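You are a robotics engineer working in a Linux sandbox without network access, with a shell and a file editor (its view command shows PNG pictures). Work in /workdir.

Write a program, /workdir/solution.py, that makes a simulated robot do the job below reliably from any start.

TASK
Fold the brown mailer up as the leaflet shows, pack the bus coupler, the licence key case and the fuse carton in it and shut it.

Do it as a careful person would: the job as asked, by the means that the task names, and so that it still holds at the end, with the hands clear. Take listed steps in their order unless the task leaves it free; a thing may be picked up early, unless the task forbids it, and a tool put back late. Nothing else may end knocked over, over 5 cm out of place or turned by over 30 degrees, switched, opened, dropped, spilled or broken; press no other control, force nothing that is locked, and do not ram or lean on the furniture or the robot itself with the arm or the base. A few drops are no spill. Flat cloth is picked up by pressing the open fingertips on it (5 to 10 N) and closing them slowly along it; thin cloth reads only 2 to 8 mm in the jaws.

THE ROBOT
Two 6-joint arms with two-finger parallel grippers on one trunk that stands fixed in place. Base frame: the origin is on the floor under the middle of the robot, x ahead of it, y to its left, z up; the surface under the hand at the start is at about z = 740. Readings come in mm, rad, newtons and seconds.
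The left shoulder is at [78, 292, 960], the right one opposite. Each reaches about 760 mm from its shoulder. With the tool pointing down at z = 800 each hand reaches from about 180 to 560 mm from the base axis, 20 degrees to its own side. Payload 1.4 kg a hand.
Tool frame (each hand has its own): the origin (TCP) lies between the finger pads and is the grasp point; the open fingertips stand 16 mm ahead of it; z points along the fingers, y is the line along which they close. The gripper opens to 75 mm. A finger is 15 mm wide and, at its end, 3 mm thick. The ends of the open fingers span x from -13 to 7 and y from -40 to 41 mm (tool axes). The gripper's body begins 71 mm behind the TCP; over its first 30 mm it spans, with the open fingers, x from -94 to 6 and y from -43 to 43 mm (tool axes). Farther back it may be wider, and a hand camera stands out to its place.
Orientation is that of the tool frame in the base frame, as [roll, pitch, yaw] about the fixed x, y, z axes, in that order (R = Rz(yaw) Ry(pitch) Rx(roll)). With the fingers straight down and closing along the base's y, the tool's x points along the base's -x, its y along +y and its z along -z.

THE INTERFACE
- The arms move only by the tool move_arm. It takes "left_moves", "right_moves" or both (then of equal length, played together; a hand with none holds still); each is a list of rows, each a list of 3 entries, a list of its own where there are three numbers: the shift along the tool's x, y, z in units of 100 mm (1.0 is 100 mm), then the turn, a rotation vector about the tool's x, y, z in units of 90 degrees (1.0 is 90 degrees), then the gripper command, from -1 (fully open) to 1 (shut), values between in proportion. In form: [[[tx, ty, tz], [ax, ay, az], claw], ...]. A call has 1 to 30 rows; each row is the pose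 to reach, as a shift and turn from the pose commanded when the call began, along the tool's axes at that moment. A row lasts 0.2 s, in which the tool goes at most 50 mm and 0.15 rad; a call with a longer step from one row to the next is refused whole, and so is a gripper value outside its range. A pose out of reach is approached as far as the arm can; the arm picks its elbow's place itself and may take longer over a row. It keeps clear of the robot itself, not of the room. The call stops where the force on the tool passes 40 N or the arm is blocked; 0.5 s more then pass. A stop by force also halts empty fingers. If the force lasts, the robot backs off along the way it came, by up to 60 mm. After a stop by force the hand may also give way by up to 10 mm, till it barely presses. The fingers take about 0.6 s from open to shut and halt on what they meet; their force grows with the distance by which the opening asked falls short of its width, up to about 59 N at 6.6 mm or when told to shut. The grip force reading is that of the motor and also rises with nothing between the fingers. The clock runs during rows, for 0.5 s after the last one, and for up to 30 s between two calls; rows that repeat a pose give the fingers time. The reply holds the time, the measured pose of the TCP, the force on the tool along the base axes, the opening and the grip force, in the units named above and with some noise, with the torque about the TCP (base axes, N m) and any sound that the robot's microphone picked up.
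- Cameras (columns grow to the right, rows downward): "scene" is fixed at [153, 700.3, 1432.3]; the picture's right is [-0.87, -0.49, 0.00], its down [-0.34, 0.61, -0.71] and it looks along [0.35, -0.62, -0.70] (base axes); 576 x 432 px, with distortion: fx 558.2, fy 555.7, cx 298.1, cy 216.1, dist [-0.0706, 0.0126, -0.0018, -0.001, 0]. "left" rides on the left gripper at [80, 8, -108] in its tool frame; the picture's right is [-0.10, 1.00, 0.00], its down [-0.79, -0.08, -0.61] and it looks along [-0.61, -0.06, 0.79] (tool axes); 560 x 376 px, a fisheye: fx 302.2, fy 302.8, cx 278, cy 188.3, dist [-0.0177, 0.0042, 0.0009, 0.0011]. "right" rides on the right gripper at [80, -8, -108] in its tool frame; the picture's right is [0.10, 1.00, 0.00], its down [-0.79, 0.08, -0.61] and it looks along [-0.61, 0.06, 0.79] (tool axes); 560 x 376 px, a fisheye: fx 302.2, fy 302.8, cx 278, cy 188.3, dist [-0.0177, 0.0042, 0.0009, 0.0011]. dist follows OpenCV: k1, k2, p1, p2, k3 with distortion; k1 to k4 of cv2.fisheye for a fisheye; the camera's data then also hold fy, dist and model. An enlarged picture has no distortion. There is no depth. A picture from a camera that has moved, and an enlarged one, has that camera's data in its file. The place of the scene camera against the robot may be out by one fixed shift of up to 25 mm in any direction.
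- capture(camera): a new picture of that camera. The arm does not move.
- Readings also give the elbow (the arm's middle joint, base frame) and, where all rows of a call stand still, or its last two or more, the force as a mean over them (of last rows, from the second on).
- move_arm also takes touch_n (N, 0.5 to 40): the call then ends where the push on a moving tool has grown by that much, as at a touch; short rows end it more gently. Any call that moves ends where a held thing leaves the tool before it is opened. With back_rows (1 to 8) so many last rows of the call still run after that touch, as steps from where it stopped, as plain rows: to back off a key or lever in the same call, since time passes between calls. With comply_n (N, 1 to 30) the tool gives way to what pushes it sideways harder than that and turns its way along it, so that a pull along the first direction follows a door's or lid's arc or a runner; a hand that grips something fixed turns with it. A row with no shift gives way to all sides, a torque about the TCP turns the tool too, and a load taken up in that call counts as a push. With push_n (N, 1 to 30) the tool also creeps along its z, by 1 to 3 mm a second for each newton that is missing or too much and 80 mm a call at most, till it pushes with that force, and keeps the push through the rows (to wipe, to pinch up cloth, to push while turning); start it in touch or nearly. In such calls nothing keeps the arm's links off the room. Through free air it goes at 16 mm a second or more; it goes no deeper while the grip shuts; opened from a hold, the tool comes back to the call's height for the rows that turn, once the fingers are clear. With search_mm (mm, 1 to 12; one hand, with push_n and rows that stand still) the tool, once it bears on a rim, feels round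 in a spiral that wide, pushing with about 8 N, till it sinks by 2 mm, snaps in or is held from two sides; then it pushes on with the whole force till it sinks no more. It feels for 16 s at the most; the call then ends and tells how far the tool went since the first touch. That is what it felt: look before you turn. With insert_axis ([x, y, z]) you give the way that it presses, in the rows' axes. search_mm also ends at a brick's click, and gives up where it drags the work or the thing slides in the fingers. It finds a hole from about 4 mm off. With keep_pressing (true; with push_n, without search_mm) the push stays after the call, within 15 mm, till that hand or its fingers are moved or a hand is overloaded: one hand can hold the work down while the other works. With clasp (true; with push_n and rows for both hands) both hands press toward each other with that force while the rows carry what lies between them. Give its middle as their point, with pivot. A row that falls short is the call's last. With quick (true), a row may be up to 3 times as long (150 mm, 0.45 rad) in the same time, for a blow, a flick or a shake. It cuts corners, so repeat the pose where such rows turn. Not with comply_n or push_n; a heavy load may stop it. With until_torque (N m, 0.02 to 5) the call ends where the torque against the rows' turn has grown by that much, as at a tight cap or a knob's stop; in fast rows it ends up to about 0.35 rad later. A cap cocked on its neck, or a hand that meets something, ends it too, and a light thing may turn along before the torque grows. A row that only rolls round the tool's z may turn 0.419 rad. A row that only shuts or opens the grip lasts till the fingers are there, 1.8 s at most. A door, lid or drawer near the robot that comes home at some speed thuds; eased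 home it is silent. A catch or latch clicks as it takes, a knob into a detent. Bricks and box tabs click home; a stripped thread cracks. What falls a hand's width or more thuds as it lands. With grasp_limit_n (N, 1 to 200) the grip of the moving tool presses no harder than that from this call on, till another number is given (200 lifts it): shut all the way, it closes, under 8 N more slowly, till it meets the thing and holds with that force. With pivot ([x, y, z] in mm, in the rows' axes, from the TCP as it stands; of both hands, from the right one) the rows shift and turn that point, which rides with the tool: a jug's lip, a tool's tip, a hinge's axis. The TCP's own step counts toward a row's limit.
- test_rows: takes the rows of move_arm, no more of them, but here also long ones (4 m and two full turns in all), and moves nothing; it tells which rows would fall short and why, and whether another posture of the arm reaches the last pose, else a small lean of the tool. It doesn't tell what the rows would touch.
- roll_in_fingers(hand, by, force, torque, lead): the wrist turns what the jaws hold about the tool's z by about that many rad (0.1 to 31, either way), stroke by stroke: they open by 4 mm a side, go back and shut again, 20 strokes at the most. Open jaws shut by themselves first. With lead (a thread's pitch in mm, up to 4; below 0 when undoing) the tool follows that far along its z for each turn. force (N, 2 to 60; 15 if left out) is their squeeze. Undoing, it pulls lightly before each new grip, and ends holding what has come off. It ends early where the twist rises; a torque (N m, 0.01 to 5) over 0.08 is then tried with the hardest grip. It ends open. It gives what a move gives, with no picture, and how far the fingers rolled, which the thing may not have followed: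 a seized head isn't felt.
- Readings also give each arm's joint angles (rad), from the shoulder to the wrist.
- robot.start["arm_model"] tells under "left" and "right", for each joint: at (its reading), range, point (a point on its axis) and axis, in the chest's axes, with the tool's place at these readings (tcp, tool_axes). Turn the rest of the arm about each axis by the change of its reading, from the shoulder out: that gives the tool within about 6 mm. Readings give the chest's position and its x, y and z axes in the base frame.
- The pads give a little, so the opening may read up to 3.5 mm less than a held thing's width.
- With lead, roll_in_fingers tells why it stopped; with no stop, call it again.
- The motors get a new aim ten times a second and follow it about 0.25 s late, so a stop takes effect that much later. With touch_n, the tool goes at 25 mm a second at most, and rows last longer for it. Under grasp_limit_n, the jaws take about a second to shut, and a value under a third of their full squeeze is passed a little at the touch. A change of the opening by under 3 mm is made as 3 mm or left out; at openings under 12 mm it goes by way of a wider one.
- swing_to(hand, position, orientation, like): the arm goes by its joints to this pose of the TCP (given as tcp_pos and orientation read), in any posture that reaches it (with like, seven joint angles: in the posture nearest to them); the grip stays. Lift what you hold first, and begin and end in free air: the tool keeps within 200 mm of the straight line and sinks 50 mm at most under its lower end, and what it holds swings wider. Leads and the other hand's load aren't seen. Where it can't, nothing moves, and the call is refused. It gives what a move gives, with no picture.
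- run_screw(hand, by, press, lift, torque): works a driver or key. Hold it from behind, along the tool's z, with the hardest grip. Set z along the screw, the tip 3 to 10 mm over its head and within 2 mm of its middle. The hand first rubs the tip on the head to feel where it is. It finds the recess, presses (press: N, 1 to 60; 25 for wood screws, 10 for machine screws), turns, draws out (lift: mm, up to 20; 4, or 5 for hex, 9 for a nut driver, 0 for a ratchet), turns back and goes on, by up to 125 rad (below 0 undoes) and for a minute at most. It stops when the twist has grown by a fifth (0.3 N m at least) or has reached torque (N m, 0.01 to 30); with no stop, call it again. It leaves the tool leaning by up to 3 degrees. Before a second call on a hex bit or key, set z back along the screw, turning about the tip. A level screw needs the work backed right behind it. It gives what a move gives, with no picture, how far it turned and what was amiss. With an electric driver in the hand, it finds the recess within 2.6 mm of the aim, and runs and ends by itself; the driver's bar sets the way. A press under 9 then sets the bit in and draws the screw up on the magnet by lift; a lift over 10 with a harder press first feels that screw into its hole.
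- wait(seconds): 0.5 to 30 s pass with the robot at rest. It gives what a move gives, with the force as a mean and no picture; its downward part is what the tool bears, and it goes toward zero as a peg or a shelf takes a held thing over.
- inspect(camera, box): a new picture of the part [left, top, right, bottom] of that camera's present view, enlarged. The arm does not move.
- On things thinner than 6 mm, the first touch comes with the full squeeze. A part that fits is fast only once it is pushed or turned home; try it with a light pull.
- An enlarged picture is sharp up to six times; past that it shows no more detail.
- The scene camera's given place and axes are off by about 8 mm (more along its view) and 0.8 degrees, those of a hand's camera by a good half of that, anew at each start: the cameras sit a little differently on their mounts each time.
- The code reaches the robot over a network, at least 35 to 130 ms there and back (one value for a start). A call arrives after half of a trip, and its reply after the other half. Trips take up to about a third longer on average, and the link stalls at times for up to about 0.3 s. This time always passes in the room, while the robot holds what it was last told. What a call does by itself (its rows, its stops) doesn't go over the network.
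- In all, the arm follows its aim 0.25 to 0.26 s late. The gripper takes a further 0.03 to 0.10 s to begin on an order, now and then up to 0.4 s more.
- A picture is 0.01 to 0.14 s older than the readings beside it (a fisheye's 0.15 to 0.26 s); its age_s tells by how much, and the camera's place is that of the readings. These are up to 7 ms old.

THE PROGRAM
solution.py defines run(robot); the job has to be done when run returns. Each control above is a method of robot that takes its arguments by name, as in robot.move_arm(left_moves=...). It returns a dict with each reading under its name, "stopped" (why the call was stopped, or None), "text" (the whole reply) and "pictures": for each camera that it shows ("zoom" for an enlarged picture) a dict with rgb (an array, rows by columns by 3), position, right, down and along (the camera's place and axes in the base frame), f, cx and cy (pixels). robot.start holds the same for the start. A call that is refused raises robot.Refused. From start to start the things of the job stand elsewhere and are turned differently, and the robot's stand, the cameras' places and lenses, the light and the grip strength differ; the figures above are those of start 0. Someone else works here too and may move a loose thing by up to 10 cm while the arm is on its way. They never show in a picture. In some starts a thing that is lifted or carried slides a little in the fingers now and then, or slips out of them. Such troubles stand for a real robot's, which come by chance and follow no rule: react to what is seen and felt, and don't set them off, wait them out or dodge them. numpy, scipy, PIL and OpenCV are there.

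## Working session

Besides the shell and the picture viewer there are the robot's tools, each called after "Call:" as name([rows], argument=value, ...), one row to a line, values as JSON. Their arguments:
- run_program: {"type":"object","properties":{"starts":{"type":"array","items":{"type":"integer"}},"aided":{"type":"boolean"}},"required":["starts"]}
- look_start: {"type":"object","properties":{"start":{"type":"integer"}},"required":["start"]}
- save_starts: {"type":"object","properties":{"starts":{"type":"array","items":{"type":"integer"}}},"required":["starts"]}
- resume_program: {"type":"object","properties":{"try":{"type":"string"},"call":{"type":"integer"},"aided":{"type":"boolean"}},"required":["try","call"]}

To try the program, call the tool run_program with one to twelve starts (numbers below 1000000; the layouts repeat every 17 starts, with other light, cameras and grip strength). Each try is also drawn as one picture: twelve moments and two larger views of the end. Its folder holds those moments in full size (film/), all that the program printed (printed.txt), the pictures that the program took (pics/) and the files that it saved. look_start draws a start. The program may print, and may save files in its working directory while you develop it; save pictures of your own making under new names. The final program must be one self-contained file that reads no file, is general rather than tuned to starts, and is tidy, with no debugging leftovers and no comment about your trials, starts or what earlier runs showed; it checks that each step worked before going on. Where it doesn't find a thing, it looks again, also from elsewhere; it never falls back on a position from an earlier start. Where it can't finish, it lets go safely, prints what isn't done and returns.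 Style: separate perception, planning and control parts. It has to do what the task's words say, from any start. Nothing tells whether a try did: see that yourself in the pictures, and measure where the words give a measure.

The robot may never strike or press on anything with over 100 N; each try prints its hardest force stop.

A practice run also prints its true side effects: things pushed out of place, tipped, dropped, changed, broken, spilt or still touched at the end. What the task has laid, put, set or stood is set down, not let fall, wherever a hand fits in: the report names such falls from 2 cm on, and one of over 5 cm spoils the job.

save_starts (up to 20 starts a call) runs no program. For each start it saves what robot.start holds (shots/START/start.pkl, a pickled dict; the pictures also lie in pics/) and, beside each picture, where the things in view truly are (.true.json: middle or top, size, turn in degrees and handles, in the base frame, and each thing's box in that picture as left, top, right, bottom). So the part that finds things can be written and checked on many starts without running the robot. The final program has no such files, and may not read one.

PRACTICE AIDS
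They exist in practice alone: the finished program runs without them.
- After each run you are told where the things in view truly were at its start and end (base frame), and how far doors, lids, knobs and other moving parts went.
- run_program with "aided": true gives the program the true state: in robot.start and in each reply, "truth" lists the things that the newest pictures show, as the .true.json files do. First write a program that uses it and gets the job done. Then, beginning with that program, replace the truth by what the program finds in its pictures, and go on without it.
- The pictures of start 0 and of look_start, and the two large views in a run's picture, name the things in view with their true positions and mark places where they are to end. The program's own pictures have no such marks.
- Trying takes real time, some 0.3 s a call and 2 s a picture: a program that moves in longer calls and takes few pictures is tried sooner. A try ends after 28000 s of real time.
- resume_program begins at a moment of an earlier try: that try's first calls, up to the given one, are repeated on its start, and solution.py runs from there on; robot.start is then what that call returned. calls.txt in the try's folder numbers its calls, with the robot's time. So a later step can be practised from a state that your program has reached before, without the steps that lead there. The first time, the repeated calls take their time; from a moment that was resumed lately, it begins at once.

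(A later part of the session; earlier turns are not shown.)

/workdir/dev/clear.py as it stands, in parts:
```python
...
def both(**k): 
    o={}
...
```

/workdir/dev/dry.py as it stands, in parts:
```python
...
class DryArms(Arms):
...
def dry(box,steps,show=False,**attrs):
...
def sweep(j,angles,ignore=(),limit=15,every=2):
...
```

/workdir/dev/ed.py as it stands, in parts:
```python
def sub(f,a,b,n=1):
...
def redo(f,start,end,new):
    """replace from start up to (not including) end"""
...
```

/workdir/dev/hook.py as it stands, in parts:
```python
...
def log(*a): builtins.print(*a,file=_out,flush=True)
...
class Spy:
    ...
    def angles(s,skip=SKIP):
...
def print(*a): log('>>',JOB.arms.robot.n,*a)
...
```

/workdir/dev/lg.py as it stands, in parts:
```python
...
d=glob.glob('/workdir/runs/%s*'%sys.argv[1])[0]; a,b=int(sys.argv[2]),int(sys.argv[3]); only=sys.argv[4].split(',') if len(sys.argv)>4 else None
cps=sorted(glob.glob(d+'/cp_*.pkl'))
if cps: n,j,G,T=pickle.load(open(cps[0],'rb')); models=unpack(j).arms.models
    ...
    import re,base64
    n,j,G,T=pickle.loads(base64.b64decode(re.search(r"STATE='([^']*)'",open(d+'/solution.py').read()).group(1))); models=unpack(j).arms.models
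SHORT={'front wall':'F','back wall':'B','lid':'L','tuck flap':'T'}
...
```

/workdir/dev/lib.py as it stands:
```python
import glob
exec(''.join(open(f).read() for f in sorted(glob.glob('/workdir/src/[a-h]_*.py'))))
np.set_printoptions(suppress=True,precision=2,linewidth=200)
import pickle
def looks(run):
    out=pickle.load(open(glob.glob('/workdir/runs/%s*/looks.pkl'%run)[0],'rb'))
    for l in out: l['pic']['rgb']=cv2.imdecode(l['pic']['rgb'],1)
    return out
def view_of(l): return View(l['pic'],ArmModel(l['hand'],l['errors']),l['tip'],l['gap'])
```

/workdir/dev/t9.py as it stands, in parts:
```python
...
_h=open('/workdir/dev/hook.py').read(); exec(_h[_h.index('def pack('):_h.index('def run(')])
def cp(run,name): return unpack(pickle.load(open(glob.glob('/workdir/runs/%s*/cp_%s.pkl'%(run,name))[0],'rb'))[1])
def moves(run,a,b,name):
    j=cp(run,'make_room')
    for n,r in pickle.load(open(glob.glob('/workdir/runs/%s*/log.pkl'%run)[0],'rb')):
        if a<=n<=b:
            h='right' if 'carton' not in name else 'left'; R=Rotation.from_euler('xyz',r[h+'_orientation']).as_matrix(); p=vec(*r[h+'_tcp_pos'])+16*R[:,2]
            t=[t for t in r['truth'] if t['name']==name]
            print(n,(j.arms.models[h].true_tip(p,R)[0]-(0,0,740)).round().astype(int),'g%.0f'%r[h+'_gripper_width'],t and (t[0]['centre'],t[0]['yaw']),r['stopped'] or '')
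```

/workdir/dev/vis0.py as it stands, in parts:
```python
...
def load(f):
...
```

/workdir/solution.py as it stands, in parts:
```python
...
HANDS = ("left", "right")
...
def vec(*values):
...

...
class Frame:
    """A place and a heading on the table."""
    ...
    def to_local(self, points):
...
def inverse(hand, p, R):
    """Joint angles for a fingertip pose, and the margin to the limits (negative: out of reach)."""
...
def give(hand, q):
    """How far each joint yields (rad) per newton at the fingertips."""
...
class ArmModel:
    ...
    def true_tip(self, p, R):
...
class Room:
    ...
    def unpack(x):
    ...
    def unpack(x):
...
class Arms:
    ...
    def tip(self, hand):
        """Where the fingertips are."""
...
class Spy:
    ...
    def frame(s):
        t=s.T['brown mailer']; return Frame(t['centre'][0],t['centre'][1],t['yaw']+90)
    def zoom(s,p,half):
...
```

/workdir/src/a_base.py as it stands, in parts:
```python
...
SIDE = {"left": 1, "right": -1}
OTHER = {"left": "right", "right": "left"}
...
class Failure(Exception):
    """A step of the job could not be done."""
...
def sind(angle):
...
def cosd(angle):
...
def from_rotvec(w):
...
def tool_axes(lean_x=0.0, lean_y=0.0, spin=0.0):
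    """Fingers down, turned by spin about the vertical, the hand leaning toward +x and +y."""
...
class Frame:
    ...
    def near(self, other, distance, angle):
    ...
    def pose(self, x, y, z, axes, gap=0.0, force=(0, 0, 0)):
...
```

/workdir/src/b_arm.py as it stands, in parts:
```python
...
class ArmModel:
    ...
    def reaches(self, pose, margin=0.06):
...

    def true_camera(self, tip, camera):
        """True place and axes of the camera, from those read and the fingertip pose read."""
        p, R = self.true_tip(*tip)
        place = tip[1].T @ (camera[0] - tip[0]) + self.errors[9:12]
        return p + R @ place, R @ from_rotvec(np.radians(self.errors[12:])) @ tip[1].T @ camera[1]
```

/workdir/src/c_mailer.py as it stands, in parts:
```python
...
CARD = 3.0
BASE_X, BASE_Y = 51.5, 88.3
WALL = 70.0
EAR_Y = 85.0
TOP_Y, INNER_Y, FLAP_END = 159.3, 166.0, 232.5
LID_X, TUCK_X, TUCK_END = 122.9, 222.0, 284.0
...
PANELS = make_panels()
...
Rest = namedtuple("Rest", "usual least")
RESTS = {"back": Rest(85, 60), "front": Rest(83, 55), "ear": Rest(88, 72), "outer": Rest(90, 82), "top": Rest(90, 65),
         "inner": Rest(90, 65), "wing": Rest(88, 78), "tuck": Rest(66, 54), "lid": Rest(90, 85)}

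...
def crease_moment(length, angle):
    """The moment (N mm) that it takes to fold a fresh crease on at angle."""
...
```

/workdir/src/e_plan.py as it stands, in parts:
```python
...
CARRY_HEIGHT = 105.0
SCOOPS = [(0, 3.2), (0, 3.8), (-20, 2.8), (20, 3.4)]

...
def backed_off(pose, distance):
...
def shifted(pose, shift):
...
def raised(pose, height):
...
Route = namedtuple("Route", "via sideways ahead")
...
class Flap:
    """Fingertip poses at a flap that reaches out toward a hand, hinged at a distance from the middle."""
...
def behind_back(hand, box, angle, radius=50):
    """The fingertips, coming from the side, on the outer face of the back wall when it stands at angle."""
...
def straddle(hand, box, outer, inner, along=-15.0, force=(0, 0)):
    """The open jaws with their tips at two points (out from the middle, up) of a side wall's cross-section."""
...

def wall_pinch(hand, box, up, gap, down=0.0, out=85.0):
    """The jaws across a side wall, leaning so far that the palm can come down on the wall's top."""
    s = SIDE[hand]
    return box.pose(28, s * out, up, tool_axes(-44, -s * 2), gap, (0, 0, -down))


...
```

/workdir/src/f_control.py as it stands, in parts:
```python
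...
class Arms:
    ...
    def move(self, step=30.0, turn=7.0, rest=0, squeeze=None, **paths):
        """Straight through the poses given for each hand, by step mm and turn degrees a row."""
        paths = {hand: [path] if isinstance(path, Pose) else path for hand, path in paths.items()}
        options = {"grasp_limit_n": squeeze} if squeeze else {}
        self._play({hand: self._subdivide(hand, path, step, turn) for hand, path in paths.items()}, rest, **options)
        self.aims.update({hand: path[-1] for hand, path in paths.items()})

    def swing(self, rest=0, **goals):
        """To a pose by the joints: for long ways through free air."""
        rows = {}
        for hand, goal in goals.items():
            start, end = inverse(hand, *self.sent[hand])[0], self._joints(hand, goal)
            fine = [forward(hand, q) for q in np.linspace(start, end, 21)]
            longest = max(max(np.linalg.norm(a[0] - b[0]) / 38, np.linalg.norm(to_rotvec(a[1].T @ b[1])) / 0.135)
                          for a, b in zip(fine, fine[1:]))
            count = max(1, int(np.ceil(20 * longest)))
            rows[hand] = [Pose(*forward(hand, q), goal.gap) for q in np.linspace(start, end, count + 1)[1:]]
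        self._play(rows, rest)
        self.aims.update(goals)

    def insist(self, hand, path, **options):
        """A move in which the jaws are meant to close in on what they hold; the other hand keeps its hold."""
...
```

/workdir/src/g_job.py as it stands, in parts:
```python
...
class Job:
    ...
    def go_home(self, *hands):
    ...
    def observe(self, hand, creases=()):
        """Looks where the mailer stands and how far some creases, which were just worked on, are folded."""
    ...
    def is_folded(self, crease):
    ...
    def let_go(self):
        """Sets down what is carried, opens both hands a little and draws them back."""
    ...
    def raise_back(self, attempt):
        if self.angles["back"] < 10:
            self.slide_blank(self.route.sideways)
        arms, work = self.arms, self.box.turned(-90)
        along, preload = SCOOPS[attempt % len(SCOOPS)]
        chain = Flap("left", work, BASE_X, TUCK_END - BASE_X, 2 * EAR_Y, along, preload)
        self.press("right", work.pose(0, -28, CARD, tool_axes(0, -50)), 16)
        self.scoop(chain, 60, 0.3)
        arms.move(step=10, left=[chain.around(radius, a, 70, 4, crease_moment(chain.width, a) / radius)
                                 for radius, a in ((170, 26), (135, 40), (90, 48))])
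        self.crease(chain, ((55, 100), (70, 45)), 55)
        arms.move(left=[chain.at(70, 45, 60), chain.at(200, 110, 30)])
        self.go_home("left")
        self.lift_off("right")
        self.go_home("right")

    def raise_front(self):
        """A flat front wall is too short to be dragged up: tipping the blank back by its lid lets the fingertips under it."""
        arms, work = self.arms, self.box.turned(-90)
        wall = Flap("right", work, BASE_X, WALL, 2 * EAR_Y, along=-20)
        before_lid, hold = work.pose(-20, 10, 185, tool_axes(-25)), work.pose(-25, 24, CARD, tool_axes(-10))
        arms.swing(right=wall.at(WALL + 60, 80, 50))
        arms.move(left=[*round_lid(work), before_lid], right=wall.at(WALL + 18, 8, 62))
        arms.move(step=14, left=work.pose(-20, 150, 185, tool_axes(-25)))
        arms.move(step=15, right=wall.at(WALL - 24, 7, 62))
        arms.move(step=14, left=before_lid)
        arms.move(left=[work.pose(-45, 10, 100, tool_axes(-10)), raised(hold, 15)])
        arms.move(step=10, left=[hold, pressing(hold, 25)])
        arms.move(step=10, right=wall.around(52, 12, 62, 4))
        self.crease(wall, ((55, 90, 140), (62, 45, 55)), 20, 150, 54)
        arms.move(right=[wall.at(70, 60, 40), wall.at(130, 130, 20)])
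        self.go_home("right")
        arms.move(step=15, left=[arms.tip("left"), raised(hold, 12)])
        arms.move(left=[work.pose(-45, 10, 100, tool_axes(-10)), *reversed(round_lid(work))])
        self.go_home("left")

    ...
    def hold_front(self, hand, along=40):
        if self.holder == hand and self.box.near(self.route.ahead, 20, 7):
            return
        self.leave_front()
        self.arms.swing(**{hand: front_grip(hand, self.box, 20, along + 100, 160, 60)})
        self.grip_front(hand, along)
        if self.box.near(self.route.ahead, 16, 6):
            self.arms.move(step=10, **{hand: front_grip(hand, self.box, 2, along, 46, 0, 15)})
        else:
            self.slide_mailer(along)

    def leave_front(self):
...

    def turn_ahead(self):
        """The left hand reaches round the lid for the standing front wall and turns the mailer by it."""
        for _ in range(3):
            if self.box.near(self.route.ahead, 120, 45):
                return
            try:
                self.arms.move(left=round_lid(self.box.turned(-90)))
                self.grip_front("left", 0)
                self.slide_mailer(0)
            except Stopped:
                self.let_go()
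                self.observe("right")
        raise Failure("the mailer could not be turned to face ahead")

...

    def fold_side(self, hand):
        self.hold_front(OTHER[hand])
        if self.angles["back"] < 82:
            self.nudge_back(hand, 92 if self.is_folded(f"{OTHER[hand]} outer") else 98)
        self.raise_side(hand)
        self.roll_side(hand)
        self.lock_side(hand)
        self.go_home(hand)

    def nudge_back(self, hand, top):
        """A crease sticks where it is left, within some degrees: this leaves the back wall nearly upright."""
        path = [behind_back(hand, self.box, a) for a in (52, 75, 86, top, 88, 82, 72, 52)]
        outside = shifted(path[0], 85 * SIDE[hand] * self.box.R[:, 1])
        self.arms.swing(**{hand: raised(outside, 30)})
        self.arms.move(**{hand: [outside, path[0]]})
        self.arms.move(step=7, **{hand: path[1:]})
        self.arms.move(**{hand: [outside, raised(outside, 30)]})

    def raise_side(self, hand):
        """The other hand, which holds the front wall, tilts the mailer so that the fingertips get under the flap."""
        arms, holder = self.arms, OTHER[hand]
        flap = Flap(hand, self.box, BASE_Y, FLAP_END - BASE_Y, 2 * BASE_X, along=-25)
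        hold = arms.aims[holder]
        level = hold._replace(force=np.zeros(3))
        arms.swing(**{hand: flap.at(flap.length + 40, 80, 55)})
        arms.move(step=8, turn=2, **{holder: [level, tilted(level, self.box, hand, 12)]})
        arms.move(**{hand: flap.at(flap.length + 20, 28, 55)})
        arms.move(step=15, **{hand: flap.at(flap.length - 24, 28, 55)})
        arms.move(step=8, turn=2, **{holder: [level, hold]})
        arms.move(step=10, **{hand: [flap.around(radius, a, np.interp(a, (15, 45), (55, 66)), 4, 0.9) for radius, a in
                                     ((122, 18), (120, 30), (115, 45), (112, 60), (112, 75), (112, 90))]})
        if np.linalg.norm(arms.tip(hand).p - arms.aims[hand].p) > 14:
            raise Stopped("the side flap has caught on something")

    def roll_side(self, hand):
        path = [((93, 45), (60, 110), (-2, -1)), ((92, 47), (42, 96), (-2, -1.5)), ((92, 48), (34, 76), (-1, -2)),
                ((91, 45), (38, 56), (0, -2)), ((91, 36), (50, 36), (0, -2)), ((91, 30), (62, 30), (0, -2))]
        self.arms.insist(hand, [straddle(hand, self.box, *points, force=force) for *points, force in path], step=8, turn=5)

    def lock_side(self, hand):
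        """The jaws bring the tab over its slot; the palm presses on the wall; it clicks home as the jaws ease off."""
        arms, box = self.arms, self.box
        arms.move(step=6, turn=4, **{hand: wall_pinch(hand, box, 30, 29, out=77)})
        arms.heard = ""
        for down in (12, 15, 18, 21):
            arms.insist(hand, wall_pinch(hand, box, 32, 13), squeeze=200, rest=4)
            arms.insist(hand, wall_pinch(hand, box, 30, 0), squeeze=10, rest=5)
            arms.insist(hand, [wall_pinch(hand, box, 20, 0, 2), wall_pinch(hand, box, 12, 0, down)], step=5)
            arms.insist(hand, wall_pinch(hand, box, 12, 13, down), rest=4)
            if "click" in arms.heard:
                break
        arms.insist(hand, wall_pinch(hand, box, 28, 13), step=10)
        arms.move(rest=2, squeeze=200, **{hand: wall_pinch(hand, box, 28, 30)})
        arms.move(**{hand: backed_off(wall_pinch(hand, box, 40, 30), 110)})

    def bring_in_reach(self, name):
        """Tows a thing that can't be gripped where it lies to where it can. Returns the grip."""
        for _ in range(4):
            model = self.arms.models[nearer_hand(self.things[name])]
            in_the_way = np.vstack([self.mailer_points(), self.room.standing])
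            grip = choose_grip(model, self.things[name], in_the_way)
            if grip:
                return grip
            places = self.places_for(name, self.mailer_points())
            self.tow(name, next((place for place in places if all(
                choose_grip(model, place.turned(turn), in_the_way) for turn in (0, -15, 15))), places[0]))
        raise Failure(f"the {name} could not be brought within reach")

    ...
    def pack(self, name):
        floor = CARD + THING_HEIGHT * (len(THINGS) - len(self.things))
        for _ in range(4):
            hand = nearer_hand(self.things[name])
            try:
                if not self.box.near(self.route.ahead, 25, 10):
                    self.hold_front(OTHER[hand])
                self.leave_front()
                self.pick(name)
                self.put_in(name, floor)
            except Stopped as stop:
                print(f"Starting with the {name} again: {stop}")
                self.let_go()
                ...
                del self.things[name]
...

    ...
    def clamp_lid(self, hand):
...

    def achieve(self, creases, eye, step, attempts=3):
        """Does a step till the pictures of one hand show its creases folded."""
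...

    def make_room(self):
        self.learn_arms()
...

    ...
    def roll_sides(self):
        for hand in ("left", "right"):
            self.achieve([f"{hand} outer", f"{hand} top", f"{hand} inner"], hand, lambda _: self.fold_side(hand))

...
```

```bash
cd /workdir; cat > tmp/q.py <<'E'
exec(open('/workdir/dev/t9.py').read())
for n,r in pickle.load(open('/workdir/runs/080_start17/log.pkl','rb')):
    if n==141: print([l for l in r['text'].split('\n') if 'reach' in l], r['left_tcp_pos'],r['right_tcp_pos'],r['left_joint angles'])
for s in (17,25,26,27,28,29,30,31):
    j=cp('080_start%d'%s,'make_room'); st=j.room.standing; k=np.abs(st[:,1])<120; print(s,j.room.edge,st[k,0].min() if k.any() else None,j.box)
E
python3 tmp/q.py | cut -c1-500; python3 dev/lg.py 080_start27 238 250 lo,lt,li,B,F | cut -c1-170; echo; python3 dev/lg.py 080_start31 200 232 lo,lt,li,B,F,lbe,lfe | cut -c1-170
```

```text
["right hand out of reach, approached as far as the arm can: row 1 (row 1: the arm would meet the robot's body; short by 12.0 mm and 0.035 rad)"] [262.2, 312.7, 983.4] [299.5, -167.0, 816.2] [-0.063, -0.18, 0.0, 1.962, 1.271, 1.559, -0.042]
17 140.0 612.0 (341.1, 19.2, 83.3 deg)
25 148.0 232.0 (344.4, -3.4, 89.9 deg)
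26 236.0 700.0 (380.4, 23.7, 85.6 deg)
27 232.0 692.0 (382.4, 10.7, 89.1 deg)
28 148.0 676.0 (380.5, 11.4, 89.9 deg)
29 240.0 756.0 (402.1, 7.2, 92.0 deg)
30 128.0 664.0 (403.7, 6.4, 91.0 deg)
31 240.0 736.0 (385.3, 7.7, 90.6 deg)
238  l[-26 254 30] F[-1 0 0] g0 r[-53 -49 57] F[0 0 1] g3 | B=85 F=88 | [0 0] 0 tilt 11
239  l[-27 211 27] F[-1 1 1] g0 r[-53 -49 57] F[0 0 1] g3 | B=85 F=88 | [0 0] 0 tilt 11
240  l[-27 211 26] F[0 1 1] g0 r[-54 -39 45] F[ 0 1 -15] g3 | B=84 F=88 | [3 0] 0 
241  l[-26 95 113] F[0 -1 -1] g0 r[-54 -40 45] F[ 0 1 -16] g3 | B=84 F=88 | [3 0] 0 
242  l[-15 78 32] F[1 0 -4] g27 r[-54 -40 45] F[ 0 1 -15] g3 | B=84 F=87 | [3 0] 0 
243  l[19 78 27] F[3 0 -1] g29 r[-53 -40 45] F[ 0 1 -15] g3 | B=85 F=87 | [4 0] 0 
244  l[20 84 28] F[0 0 0] g14 r[-51 -37 48] F[0 0 0] g3 | B=85 F=87 | [5 0] -1  stopped
245  l[22 86 29] F[0 1 1] g14 r[-53 -40 45] F[ 0 1 -15] g3 | B=85 F=87 | [5 0] -1 
246  l[23 87 29] F[1 0 -1] g9 r[-53 -40 45] F[ 0 1 -15] g3 | B=85 F=87 | [5 0] -1 
247  l[20 85 23] F[12 -2 -25] g9 r[-53 -40 45] F[ 0 1 -15] g3 | B=85 F=87 | [5 0] -1 
248  l[23 84 25] F[0 0 0] g13 r[-50 -37 48] F[0 0 0] g3 | B=84 F=87 | [6 0] -1  stopped
249  l[23 84 24] F[0 0 0] g33 r[-50 -37 48] F[0 0 0] g3 | B=84 F=87 | [6 0] -1 
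250  l[-41 83 122] F[-1 1 4] g33 r[-50 -37 48] F[0 0 0] g3 | B=84 F=87 | [6 0] -1 

200  l[85 151 64] F[0 -1 0] g0 r[-57 -41 43] F[ 1 0 -14] g2 | B=63 F=88 lbe=87 lfe=88 | [0 0] 0 
201  l[91 75 34] F[0 -4 -1] g0 r[-56 -43 43] F[ 1 1 -15] g2 | B=64 F=88 lbe=87 lfe=88 | [ 1 -3] -2 
202  l[89 72 38] F[0 -3 -1] g0 r[-56 -42 43] F[ 1 0 -15] g2 | B=76 F=88 lbe=87 lfe=88 | [ 2 -4] -3 
203  l[84 151 61] F[1 -1 0] g0 r[-56 -42 43] F[ 1 0 -15] g2 | B=74 F=88 lbe=87 lfe=88 | [ 2 -4] -3 
204  l[-26 274 78] F[0 1 0] g0 r[-56 -42 43] F[ 1 0 -15] g2 | B=74 F=88 lfe=88 | [ 2 -4] -3 
205  l[-27 274 78] F[0 1 0] g0 r[-52 -51 57] F[0 0 0] g2 | B=74 F=88 lfe=88 | [ 1 -5] -1 tilt 11
206  l[-27 254 30] F[0 -1 -1] g0 r[-52 -52 57] F[0 1 0] g2 | B=74 F=88 lfe=88 | [ 1 -5] -1 tilt 11
207  l[-27 210 26] F[0 1 0] g0 r[-52 -52 57] F[0 1 0] g2 | B=74 F=88 lfe=88 | [ 1 -5] -1 tilt 11
208  l[-27 210 25] F[0 1 0] g0 r[-55 -42 43] F[ 0 0 -14] g2 | B=74 F=88 lbe=87 lfe=88 | [ 1 -1] -1 
209  l[-26 94 114] F[0 -1 -1] g0 r[-55 -42 43] F[ 0 0 -14] g2 | B=74 F=88 lbe=87 lfe=89 | [ 1 -1] -1 
210  l[-16 74 33] F[1 0 -4] g29 r[-55 -42 43] F[ 0 0 -14] g2 | B=74 F=88 lbe=89 lfe=89 | [ 1 -1] -1 
211  l[18 75 28] F[3 0 -2] g29 r[-54 -42 43] F[ 0 0 -14] g2 | B=74 F=87 lbe=89 lfe=89 | [ 2 -1] -1 
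212  l[20 81 28] F[0 0 0] g12 r[-52 -40 46] F[0 0 0] g2 | B=74 F=87 lbe=90 lfe=90 | [ 3 -2] -1  stopped
213  l[20 81 28] F[1 1 0] g12 r[-54 -43 43] F[ 0 0 -14] g2 | B=75 F=87 lbe=90 lfe=90 | [ 3 -2] -1 
214  l[20 81 28] F[2 1 -1] g12 r[-54 -43 43] F[ 0 0 -14] g2 | B=75 F=87 lbe=90 lfe=90 | [ 3 -2] -1 
215  l[21 81 19] F[ 7 -1 -21] g13 r[-54 -43 43] F[ 0 0 -14] g2 | B=75 F=87 lbe=90 lfe=90 | [ 3 -2] -1 
216  l[21 81 20] F[ 7 -1 -21] g13 r[-54 -43 43] F[ 0 0 -14] g2 | B=75 F=87 lbe=90 lfe=90 | [ 3 -2] -1 
217  l[21 82 23] F[-3 2 6] g12 r[-55 -43 43] F[ 0 0 -14] g2 | B=75 F=87 lbe=90 lfe=90 | [ 2 -1] -1 
218  l[21 82 23] F[-2 2 4] g12 r[-55 -43 43] F[ 0 0 -14] g2 | B=75 F=87 lbe=90 lfe=90 | [ 2 -1] -1 
219  l[18 83 18] F[ 8 -1 -25] g11 r[-54 -43 43] F[ 0 0 -14] g2 | B=76 F=87 lbe=90 lfe=90 | [ 2 -1] -1 
220  l[18 83 18] F[ 8 -1 -24] g11 r[-54 -43 43] F[ 0 0 -14] g2 | B=76 F=87 lbe=90 lfe=90 | [ 2 -1] -1 
221  l[21 82 23] F[-3 2 5] g13 r[-55 -43 43] F[ 0 0 -14] g2 | B=76 F=88 lbe=90 lfe=90 | [ 2 -1] -1 tilt 1
222  l[21 83 23] F[-2 1 4] g11 r[-55 -43 43] F[ 0 0 -14] g2 | B=76 F=88 lbe=90 lfe=90 | [ 2 -1] -1 tilt 1
223  l[16 85 14] F[ 7 -1 -26] g10 r[-54 -43 43] F[ 0 0 -14] g2 | B=77 F=88 lbe=90 lfe=90 | [ 2 -1] -1 
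224  l[15 85 14] F[ 7 -1 -26] g12 r[-54 -43 43] F[ 0 0 -14] g2 | B=77 F=88 lbe=90 lfe=90 | [ 2 -1] -1 
225  l[21 83 25] F[-2 2 4] g12 r[-55 -43 43] F[ 0 0 -14] g2 | B=77 F=88 lbe=90 lfe=90 | [ 2 -1] -1 tilt 1
226  l[21 84 25] F[0 1 2] g9 r[-55 -43 43] F[ 0 0 -14] g2 | B=77 F=88 lbe=90 lfe=90 | [ 2 -1] -1 tilt 1
227  l[14 87 11] F[ 6 -1 -28] g9 r[-54 -43 43] F[ 0 0 -14] g2 | B=78 F=88 lbe=90 lfe=90 | [ 2 -2] -1 
228  l[14 85 11] F[ 6 -1 -28] g13 r[-54 -43 43] F[ 0 0 -14] g2 | B=78 F=88 lbe=90 lfe=90 | [ 2 -2] -1 
229  l[23 82 23] F[-1 2 3] g13 r[-54 -43 43] F[ 0 0 -14] g2 | B=78 F=88 lbe=90 lfe=90 | [ 2 -1] -1 
230  l[23 82 24] F[-1 2 3] g30 r[-54 -43 43] F[ 0 0 -14] g2 | B=78 F=87 lbe=89 lfe=90 | [ 2 -1] -1 
231  l[-51 83 117] F[0 0 1] g30 r[-54 -43 43] F[ 0 0 -14] g2 | B=77 F=88 lbe=87 lfe=88 | [ 2 -1] -1 
232  r[-55 -43 43] F[ 0 0 -14] g2 | B=77 F=88 lbe=87 lfe=88 | [ 2 -1] -1 
```

```bash
cd /workdir; cat > dev/t12.py <<'E'
"""lock sequences"""
exec(open('/workdir/dev/t9.py').read())
for d in [d for r in sys.argv[1].split(',') for d in sorted(glob.glob('/workdir/runs/%s*'%r))]:
    cps=glob.glob(d+'/cp_*.pkl')
    if cps: n,j,G,T=pickle.load(open(cps[0],'rb'))
    else:
        import re,base64; n,j,G,T=pickle.loads(base64.b64decode(re.search(r"STATE='([^']*)'",open(d+'/solution.py').read()).group(1)))
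    M=unpack(j).arms.models; out={h:'' for h in HANDS}; f=None
    for n,r in pickle.load(open(d+'/log.pkl','rb')):
        T={t['name']:t for t in r.get('truth',[])}
        if 'brown mailer' in T: t=T['brown mailer']; f=Frame(t['centre'][0]+G[0],t['centre'][1]+G[1],t['yaw']+90+G[2])
        if f is None or 'cmd' not in r: continue
        for h in HANDS:
            R=Rotation.from_euler('xyz',r[h+'_orientation']).as_matrix(); p=vec(*r[h+'_tcp_pos'])+16*R[:,2]; tip,Rt=M[h].true_tip(p,R); tip=f.to_local(tip)
            q=inverse(h,p,R)[0]; F=np.linalg.lstsq(give(h,q),r['cmd'][h]-q,rcond=None)[0]
            if Rt[0,2]>0.55 and tip[2]<34 and 70<abs(tip[1])<100 and 0<tip[0]<40:
                A=[T[k]['now'] for k in ('brown mailer %s wall top'%h,'brown mailer %s inner wall'%h) if k in T]
                if F[2]<-9 or 'click' in r['text'] or r['stopped'] and 'force' in r['stopped']:
                    out[h]+=' [x%.0f y%.0f z%.0f F%.0f,%.0f g%.0f r%.0f%s%s%s]'%(tip[0],abs(tip[1]),tip[2],F[0],-F[2],r[h+'_gripper_width'],np.linalg.norm(r[h+'_force']),' %s'%np.round(A) if A else '',' CLICK'*('click' in r['text']),' STOP'*bool(r['stopped']))
    for h in HANDS:
        if out[h]: print(d.split('/')[3][1:].replace('_start','/'),h[0],out[h][:330])
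E
python3 dev/t12.py 079,080
```

```text
79/1 l  [x13 y88 z17 F8,26 g9 r27 [81. 99.] CLICK] [x11 y86 z15 F8,24 g13 r25 [93. 86.]]
79/1 r  [x14 y86 z17 F7,24 g14 r24 [ 70. 104.]] [x14 y86 z17 F7,24 g14 r24 [ 70. 105.]] [x13 y90 z13 F6,27 g9 r28 [ 74. 107.]] [x10 y90 z9 F6,26 g13 r26 [94. 85.] CLICK]
79/2 l  [x11 y89 z20 F10,27 g9 r30 [ 73. 107.]] [x14 y87 z21 F0,-0 g13 r1 [93. 86.] CLICK STOP]
79/2 r  [x24 y86 z16 F6,23 g9 r24 [92. 89.] CLICK] [x23 y85 z15 F7,23 g13 r24 [92. 87.]]
79/3 l  [x13 y90 z21 F9,29 g9 r31 [ 71. 109.]] [x13 y85 z22 F0,-0 g13 r2 [90. 89.] CLICK STOP]
79/3 r  [x18 y86 z14 F8,24 g9 r25 [91. 90.] CLICK] [x17 y85 z13 F8,24 g13 r24 [92. 88.]]
79/5 l  [x16 y87 z18 F5,23 g10 r23 [91. 90.] CLICK] [x16 y85 z17 F5,23 g13 r25 [92. 87.]]
79/5 r  [x16 y86 z16 F6,23 g13 r25 [ 70. 106.]] [x16 y86 z16 F6,23 g13 r24 [ 70. 106.]] [x15 y89 z13 F5,27 g9 r24 [ 80. 100.] CLICK] [x11 y89 z10 F6,26 g13 r26 [95. 85.]]
79/6 l  [x15 y88 z19 F6,24 g11 r27 [ 69. 109.]] [x15 y87 z18 F6,24 g14 r26 [ 70. 108.]] [x15 y92 z13 F2,24 g9 r26 [91. 89.] CLICK] [x14 y90 z13 F3,24 g13 r26 [92. 88.]]
79/6 r  [x17 y88 z18 F6,24 g13 r25 [ 70. 106.]] [x17 y88 z15 F6,23 g13 r25 [95. 85.] CLICK]
79/7 l  [x15 y90 z22 F8,27 g9 r30 [ 73. 108.]] [x19 y87 z22 F0,-0 g13 r1 [94. 86.] CLICK STOP]
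79/7 r  [x23 y86 z15 F7,23 g10 r24 [90. 90.] CLICK] [x23 y85 z14 F7,22 g13 r23 [92. 87.]]
80/25 l  [x14 y87 z18 F5,18 g10 r16 [85. 95.] CLICK] [x14 y86 z17 F5,18 g14 r18 [92. 87.]]
80/25 r  [x19 y84 z21 F7,21 g14 r24 [ 70. 106.]] [x19 y84 z21 F7,21 g14 r23 [ 70. 106.]] [x19 y86 z17 F6,23 g10 r26 [92. 88.] CLICK] [x19 y85 z17 F6,23 g12 r23 [93. 87.]]
80/27 l  [x14 y85 z23 F12,25 g9 r28 [ 70. 110.]] [x16 y84 z26 F0,-0 g13 r2 [ 69. 107.] STOP]
80/27 r  [x20 y88 z17 F7,20 g9 r18 [82. 98.] CLICK] [x20 y87 z16 F7,19 g13 r17 [92. 88.]]
80/28 l  [x18 y87 z18 F6,19 g10 r18 [82. 98.] CLICK] [x17 y86 z17 F5,18 g13 r17 [92. 88.]]
80/28 r  [x19 y89 z27 F9,25 g9 r27 [ 80. 100.] CLICK] [x18 y88 z23 F0,-0 g13 r2 [93. 86.] STOP]
80/29 l  [x20 y86 z24 F7,22 g9 r25 [ 80. 100.] CLICK] [x18 y85 z18 F5,19 g13 r20 [92. 88.]]
80/29 r  [x18 y86 z26 F11,26 g9 r28 [ 70. 110.]] [x17 y85 z20 F0,-0 g13 r2 [92. 88.] CLICK STOP]
80/30 l  [x20 y84 z17 F6,17 g9 r18 [83. 97.] CLICK] [x20 y82 z16 F6,16 g13 r17 [89. 90.]]
80/30 r  [x19 y86 z17 F6,19 g9 r20 [81. 99.] CLICK] [x19 y84 z15 F6,18 g13 r19 [91. 89.]]
80/31 l  [x16 y84 z20 F7,21 g13 r21 [ 52. 123.]] [x16 y84 z20 F7,21 g13 r20 [ 52. 123.]] [x14 y84 z18 F8,25 g11 r26 [ 54. 122.]] [x15 y85 z18 F8,24 g11 r28 [ 56. 122.]] [x12 y87 z15 F7,26 g10 r25 [ 57. 121.]] [x11 y87 z14 F7,26 g12 r27 [ 57. 120.]] [x10 y90 z12 F6,28 g9 r27 [ 60. 120.]] [x10 y88 z11 F6,28 g13 r26 [ 60. 116.]]
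```

```bash
cd /workdir
python3 - <<'E'
exec(open('/workdir/dev/ed.py').read())
sub('g','''        arms.move(step=10, left=[chain.around(radius, a, 70, 4, crease_moment(chain.width, a) / radius)
                                 for radius, a in ((170, 26), (135, 40), (90, 48))])
''','''        arms.move(step=10, left=[chain.around(radius, a, lean, 4, crease_moment(chain.width, a) / radius)
                                 for radius, a, lean in LID_LIFT])
''')
sub('e','''SCOOPS = [''','''# Radius, angle and lean: sliding outward on the lid while it rises makes the back wall's crease give, not the lid's.
LID_LIFT = [(198, 15, 76), (202, 24, 76), (208, 33, 74), (214, 42, 70), (170, 45, 70), (135, 48, 70), (90, 52, 70)]
SCOOPS = [''')
sub('g','''        wall = Flap("right", work, BASE_X, WALL, 2 * EAR_Y, along=-20)
        before_lid, hold = work.pose(-20, 10, 185, tool_axes(-25)), work.pose(-25, 24, CARD, tool_axes(-10))''',
'''        along = -20 if work.x > 372 else 22
        wall = Flap("right", work, BASE_X, WALL, 2 * EAR_Y, along)
        before_lid, hold = work.pose(-20, 10, 185, tool_axes(-25)), work.pose(along - 5, 24, CARD, tool_axes(-10))''')
sub('c','"lid": Rest(90, 85)','"lid": Rest(90, 80)')
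redo('g','    def fold_side(self','    def raise_side','''    def fold_side(self, hand):
        self.hold_front(OTHER[hand])
        self.straighten_back(hand)
        outer, top, inner = (self.angles[f"{hand} {part}"] for part in ("outer", "top", "inner"))
        if top + inner < 45:
            self.raise_side(hand)
        else:
            around = around_side(hand, self.box, outer, top + inner)
            self.arms.swing(**{hand: backed_off(around, 110)})
            self.arms.move(step=20, **{hand: around})
        self.arms.insist(hand, roll_path(hand, self.box, top + inner), step=8, turn=5)
        self.lock_side(hand)
        self.go_home(hand)

    def straighten_back(self, hand):
        """The side wall's top only gets over the ears when the back wall is nearly upright.

        A crease sticks where it is left, within some degrees, so a nudge will do.
        """
        for top in (92, 94, 96) if self.is_folded(f"{OTHER[hand]} outer") else (98, 102, 108):
            if self.angles["back"] > 81:
                return
            path = [behind_back(hand, self.box, a) for a in (52, 75, 86, top, 88, 82, 72, 52)]
            behind, aside = shifted(path[0], 42 * self.box.R[:, 0]), 85 * SIDE[hand] * self.box.R[:, 1]
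            self.arms.swing(**{hand: raised(shifted(behind, aside), 30)})
            self.arms.move(**{hand: [shifted(behind, aside), behind]})
            self.arms.move(step=8, **{hand: path})
            self.arms.move(**{hand: [shifted(path[0], aside), raised(shifted(path[0], aside), 120)]})
            self.observe(hand, ["back"])

''')
redo('g','    def roll_side(self','    def bring_in_reach','''    def lock_side(self, hand):
        """A firm pinch brings the tab over its slot; the jaws ease, and the palm presses the wall down till it clicks."""
        arms, box = self.arms, self.box
        arms.move(step=6, turn=4, **{hand: wall_pinch(hand, box, 30, 29, out=77)})
        for down in (14, 17, 20, 22):
            arms.insist(hand, wall_pinch(hand, box, 30, 0), squeeze=200, rest=4)
            arms.insist(hand, wall_pinch(hand, box, 30, 0), squeeze=4, rest=2)
            arms.insist(hand, [wall_pinch(hand, box, 20, 0, 2), wall_pinch(hand, box, 14, 0, down)], step=5, rest=2)
            arms.insist(hand, wall_pinch(hand, box, 14, 13, down), rest=3)
            arms.insist(hand, wall_pinch(hand, box, 28, 13), step=10)
            if "click" in arms.heard:
                break
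        arms.move(rest=2, squeeze=200, **{hand: wall_pinch(hand, box, 28, 30)})
        arms.move(**{hand: backed_off(wall_pinch(hand, box, 40, 30), 110)})

''')
sub('e','''def wall_pinch(''','''def roll_path(hand, box, rolled):
    """One fingertip backs the outer wall while the other takes the inner wall, rolled that far already, round and down."""
    steps = [(45, (93, 45), (60, 110), (-2, -1)), (80, (92, 47), (42, 96), (-2, -1.5)),
             (115, (92, 48), (34, 76), (-1, -2)), (135, (91, 45), (38, 56), (0, -2)),
             (160, (91, 36), (50, 36), (0, -2)), (360, (91, 30), (62, 30), (0, -2))]
    return [straddle(hand, box, outer, inner, force=force) for until, outer, inner, force in steps if rolled < until]


def around_side(hand, box, outer, rolled):
    """The open jaws round a side wall that was rolled over but has not locked."""
    def toward(angle, length):
        return length * vec(cosd(angle), sind(angle))

    foot = vec(BASE_Y, 0)
    top = foot + toward(outer, TOP_Y - BASE_Y) + toward(outer + rolled / 3, INNER_Y - TOP_Y)
    return straddle(hand, box, foot + toward(outer, 48) + toward(outer - 90, 11),
                    top + toward(outer + rolled, 35) + toward(outer + rolled - 90, 16))


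def wall_pinch(''')
redo('g','    def achieve(self','    def make_room','''    def achieve(self, creases, eye, step, attempts=3, sound=""):
        """Does a step till the pictures of one hand show its creases folded, and till its sound was heard."""
        self.arms.heard = ""
        for attempt in range(attempts):
            try:
                step(attempt)
            except Stopped as stop:
                print(f"Letting go of the {creases[0]} fold: {stop}")
                self.let_go()
            self.observe(eye, creases)
            unfolded = [name for name in creases if not self.is_folded(name)]
            if not unfolded and sound in self.arms.heard:
                return
        if unfolded:
            raise Failure(f"the {' and the '.join(unfolded)} would not fold")

''')
sub('g','''            self.achieve([f"{hand} outer", f"{hand} top", f"{hand} inner"], hand, lambda _: self.fold_side(hand))''',
'''            creases = [f"{hand} outer", f"{hand} top", f"{hand} inner"]
            self.achieve(creases, hand, lambda _: self.fold_side(hand), 4, "click")''')
sub('g','''                if not self.box.near(self.route.ahead, 25, 10):
                    self.hold_front(OTHER[hand])
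                self.leave_front()
''','''                self.centre_mailer(OTHER[hand])
''')
sub('g','''    def turn_ahead(self''','''    def centre_mailer(self, hand):
        """Leaves the mailer free and in its place."""
        if not self.box.near(self.route.ahead, 28, 10):
            self.hold_front(hand)
        self.leave_front()

    def turn_ahead(self''')
sub('g','''        self.leave_front()
        self.clamp_lid(OTHER[hand])''','''        self.centre_mailer(OTHER[hand])
        self.clamp_lid(OTHER[hand])''')
E
cat > tmp/q.py <<'E'
exec(open('/workdir/dev/dry.py').read())
Job.observe=lambda s,*a:s.angles.update(back=85)
DryArms.opening=lambda s,h: max(s.aims[h].gap,2)
A={**dict.fromkeys(PANELS,0.),**both(back=63,front=88,back_ear=88,front_ear=88)}
for x,yaw in ((330,83),(330,97),(350,90),(373,83),(373,97),(410,90),(450,90),(470,90)):
    b=Frame(x,10,yaw); j=dry(b,[lambda j:j.raise_back(0),'raise_front'],holder=None,route=Route(b,b,b),angles=dict(A))
for x in (380,395,425):
  for h in HANDS:
    b=Frame(x,0,0)
    for o,t,i in ((0,0,0),(52,35,74),(90,70,107)):
      AA={**A,h+' outer':o,h+' top':t,h+' inner':i}
      j=dry(b,[lambda j:j.fold_side(h)],holder=None,route=Route(b,b,b),angles=dict(AA))
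      if x==395 and h=='left':
        L=j.arms.log
        j.arms.log=[l for l in L if l[0]=='straighten_back'][:2]; sweep(j,AA,limit=12)
        if o: j.arms.log=[l for l in L if l[0]=='fold_side'][:2]; sweep(j,{**AA,'back':85},limit=25)
E
python3 tmp/q.py | cut -c1-250
```

```text
(330.0, 10.0, 83.0 deg) 101s {('raise_front', 1509, 'left'): (np.float64(0.75), 186), ('raise_front', 1516, 'left'): (np.float64(0.75), 186)}
(330.0, 10.0, 97.0 deg) 101s {('scoop', 1467, 'left'): (np.float64(0.27), 165), ('raise_back', 1490, 'left'): (np.float64(0.07), 166), ('crease', 1475, 'left'): (np.float64(-0.15), 187), ('raise_front', 1509, 'left'): (np.float64(0.7), 184), ('raise_
(350.0, 10.0, 90.0 deg) 101s {}
(373.0, 10.0, 83.0 deg) 101s {}
(373.0, 10.0, 97.0 deg) 101s {('crease', 1475, 'left'): (np.float64(0.08), 233)}
(410.0, 10.0, 90.0 deg) 102s {}
(450.0, 10.0, 90.0 deg) 104s {}
(470.0, 10.0, 90.0 deg) 105s {}
(380.0, 0.0, 0.0 deg) 103s {('lock_side', 1653, 'left'): (np.float64(0.73), 187)}
(380.0, 0.0, 0.0 deg) 90s {('lock_side', 1653, 'left'): (np.float64(0.73), 187)}
(380.0, 0.0, 0.0 deg) 89s {('lock_side', 1653, 'left'): (np.float64(0.73), 187)}
(380.0, 0.0, 0.0 deg) 103s {('lock_side', 1653, 'right'): (np.float64(0.73), 187)}
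(380.0, 0.0, 0.0 deg) 90s {('lock_side', 1653, 'right'): (np.float64(0.73), 187)}
(380.0, 0.0, 0.0 deg) 89s {('lock_side', 1653, 'right'): (np.float64(0.73), 187)}
(395.0, 0.0, 0.0 deg) 104s {}
(395.0, 0.0, 0.0 deg) 91s {}
  fold_side 1603 l    8 tip-left outer table 32  |  hands 111 tip-finger66
(395.0, 0.0, 0.0 deg) 90s {}
  fold_side 1602 l   -1 finger78-tuck table 126  |  hands 17 finger66-body
  fold_side 1603 l    2 finger24-left top table 50  |  hands 4 body-finger72
(395.0, 0.0, 0.0 deg) 104s {}
(395.0, 0.0, 0.0 deg) 91s {}
(395.0, 0.0, 0.0 deg) 90s {}
(425.0, 0.0, 0.0 deg) 105s {('straighten_back', 1618, 'left'): (np.float64(-0.18), 479), ('straighten_back', 1619, 'left'): (np.float64(-0.18), 479), ('straighten_back', 1620, 'left'): (np.float64(-0.02), 471)}
(425.0, 0.0, 0.0 deg) 93s {('straighten_back', 1618, 'left'): (np.float64(-0.18), 479), ('straighten_back', 1619, 'left'): (np.float64(-0.18), 479), ('straighten_back', 1620, 'left'): (np.float64(-0.02), 471)}
(425.0, 0.0, 0.0 deg) 91s {('straighten_back', 1618, 'left'): (np.float64(-0.18), 479), ('straighten_back', 1619, 'left'): (np.float64(-0.18), 479), ('straighten_back', 1620, 'left'): (np.float64(-0.02), 471)}
(425.0, 0.0, 0.0 deg) 105s {('straighten_back', 1618, 'right'): (np.float64(-0.18), 479), ('straighten_back', 1619, 'right'): (np.float64(-0.18), 479), ('straighten_back', 1620, 'right'): (np.float64(-0.02), 471)}
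(425.0, 0.0, 0.0 deg) 93s {('straighten_back', 1618, 'right'): (np.float64(-0.18), 479), ('straighten_back', 1619, 'right'): (np.float64(-0.18), 479), ('straighten_back', 1620, 'right'): (np.float64(-0.02), 471)}
(425.0, 0.0, 0.0 deg) 91s {('straighten_back', 1618, 'right'): (np.float64(-0.18), 479), ('straighten_back', 1619, 'right'): (np.float64(-0.18), 479), ('straighten_back', 1620, 'right'): (np.float64(-0.02), 471)}
```

```bash
cd /workdir; python3 - <<'E'
exec(open('/workdir/dev/ed.py').read())
sub('b','''    def true_camera(''','''    def eased(self, pose):
        """The pose with the hand turned by as little as it takes for the arm to reach it, if a little will do."""
        turns = (from_rotvec(np.radians(angle) * axis) for angle in range(0, 17, 4) for axis in (*np.eye(3), *-np.eye(3)))
        trials = (pose._replace(R=turn @ pose.R) for turn in turns)
        return next((trial for trial in trials if self.reaches(trial, 0.04)), pose)

    def true_camera(''')
sub('f','''        paths = {hand: [path] if isinstance(path, Pose) else path for hand, path in paths.items()}
''','''        paths = {hand: [self.models[hand].eased(pose) for pose in ([path] if isinstance(path, Pose) else path)]
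                 for hand, path in paths.items()}
''')
sub('f','''        rows = {}
        for hand, goal in goals.items():''','''        rows, goals = {}, {hand: self.models[hand].eased(goal) for hand, goal in goals.items()}
        for hand, goal in goals.items():''')
sub('e','''(160, (91, 36), (50, 36), (0, -2)), (360, (91, 30), (62, 30), (0, -2))]
    return [straddle(hand, box, outer, inner, force=force) for until, outer, inner, force in steps if rolled < until]
''','''(145, (91, 36), (50, 36), (0, -2)), (155, (91, 30), (62, 30), (0, -2))]
    return [*(straddle(hand, box, outer, inner, force=force) for until, outer, inner, force in steps if rolled < until),
            wall_pinch(hand, box, 30, 29, out=77)]
''')
sub('e','''    foot = vec(BASE_Y, 0)
''','''    if outer > 75:
        return wall_pinch(hand, box, 36, 50, out=78)
    foot = vec(BASE_Y, 0)
''')
sub('g','''        arms.move(step=6, turn=4, **{hand: wall_pinch(hand, box, 30, 29, out=77)})
''','')
sub('g','top + inner), step=8, turn=5)','top + inner), step=7, turn=4.5)')
sub('g','''        along, preload = SCOOPS[attempt % len(SCOOPS)]
        chain = Flap("left", work, BASE_X, TUCK_END - BASE_X, 2 * EAR_Y, along, preload)''','''        along, preload = SCOOPS[attempt % len(SCOOPS)]
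        chain = Flap("left", work, BASE_X, TUCK_END - BASE_X, 2 * EAR_Y, max(along, 365 - work.x), preload)''')
E
python3 tmp/q.py | cut -c1-250 | grep -v '{}$' | uniq
```

```text
(330.0, 10.0, 83.0 deg) 101s {('raise_front', 1519, 'left'): (np.float64(0.75), 186), ('raise_front', 1526, 'left'): (np.float64(0.75), 186)}
(330.0, 10.0, 97.0 deg) 101s {('crease', 1485, 'left'): (np.float64(0.05), 224), ('raise_front', 1519, 'left'): (np.float64(0.7), 184), ('raise_front', 1526, 'left'): (np.float64(0.7), 184)}
(373.0, 10.0, 97.0 deg) 101s {('crease', 1485, 'left'): (np.float64(0.08), 233)}
(380.0, 0.0, 0.0 deg) 103s {('lock_side', 1662, 'left'): (np.float64(0.73), 187)}
(380.0, 0.0, 0.0 deg) 90s {('lock_side', 1662, 'left'): (np.float64(0.73), 187)}
(380.0, 0.0, 0.0 deg) 86s {('fold_side', 1612, 'left'): (np.float64(0.74), 187), ('fold_side', 1613, 'left'): (np.float64(0.74), 187), ('lock_side', 1662, 'left'): (np.float64(0.73), 187)}
(380.0, 0.0, 0.0 deg) 103s {('lock_side', 1662, 'right'): (np.float64(0.73), 187)}
(380.0, 0.0, 0.0 deg) 90s {('lock_side', 1662, 'right'): (np.float64(0.73), 187)}
(380.0, 0.0, 0.0 deg) 86s {('fold_side', 1612, 'right'): (np.float64(0.74), 187), ('fold_side', 1613, 'right'): (np.float64(0.74), 187), ('lock_side', 1662, 'right'): (np.float64(0.73), 187)}
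  fold_side 1613 l    8 tip-left outer table 32  |  hands 111 tip-finger66
  fold_side 1612 l   -1 body-tuck table 97  |  hands 17 finger72-finger72
  fold_side 1613 l   10 finger36-left top table 42  |  hands 14 finger72-finger72
(425.0, 0.0, 0.0 deg) 106s {('straighten_back', 1628, 'right'): (np.float64(0.04), 472), ('straighten_back', 1629, 'right'): (np.float64(0.04), 472), ('straighten_back', 1630, 'right'): (np.float64(0.09), 476)}
(425.0, 0.0, 0.0 deg) 93s {('straighten_back', 1628, 'right'): (np.float64(0.04), 472), ('straighten_back', 1629, 'right'): (np.float64(0.04), 472), ('straighten_back', 1630, 'right'): (np.float64(0.09), 476)}
(425.0, 0.0, 0.0 deg) 89s {('straighten_back', 1628, 'right'): (np.float64(0.04), 472), ('straighten_back', 1629, 'right'): (np.float64(0.04), 472), ('straighten_back', 1630, 'right'): (np.float64(0.09), 476)}
```

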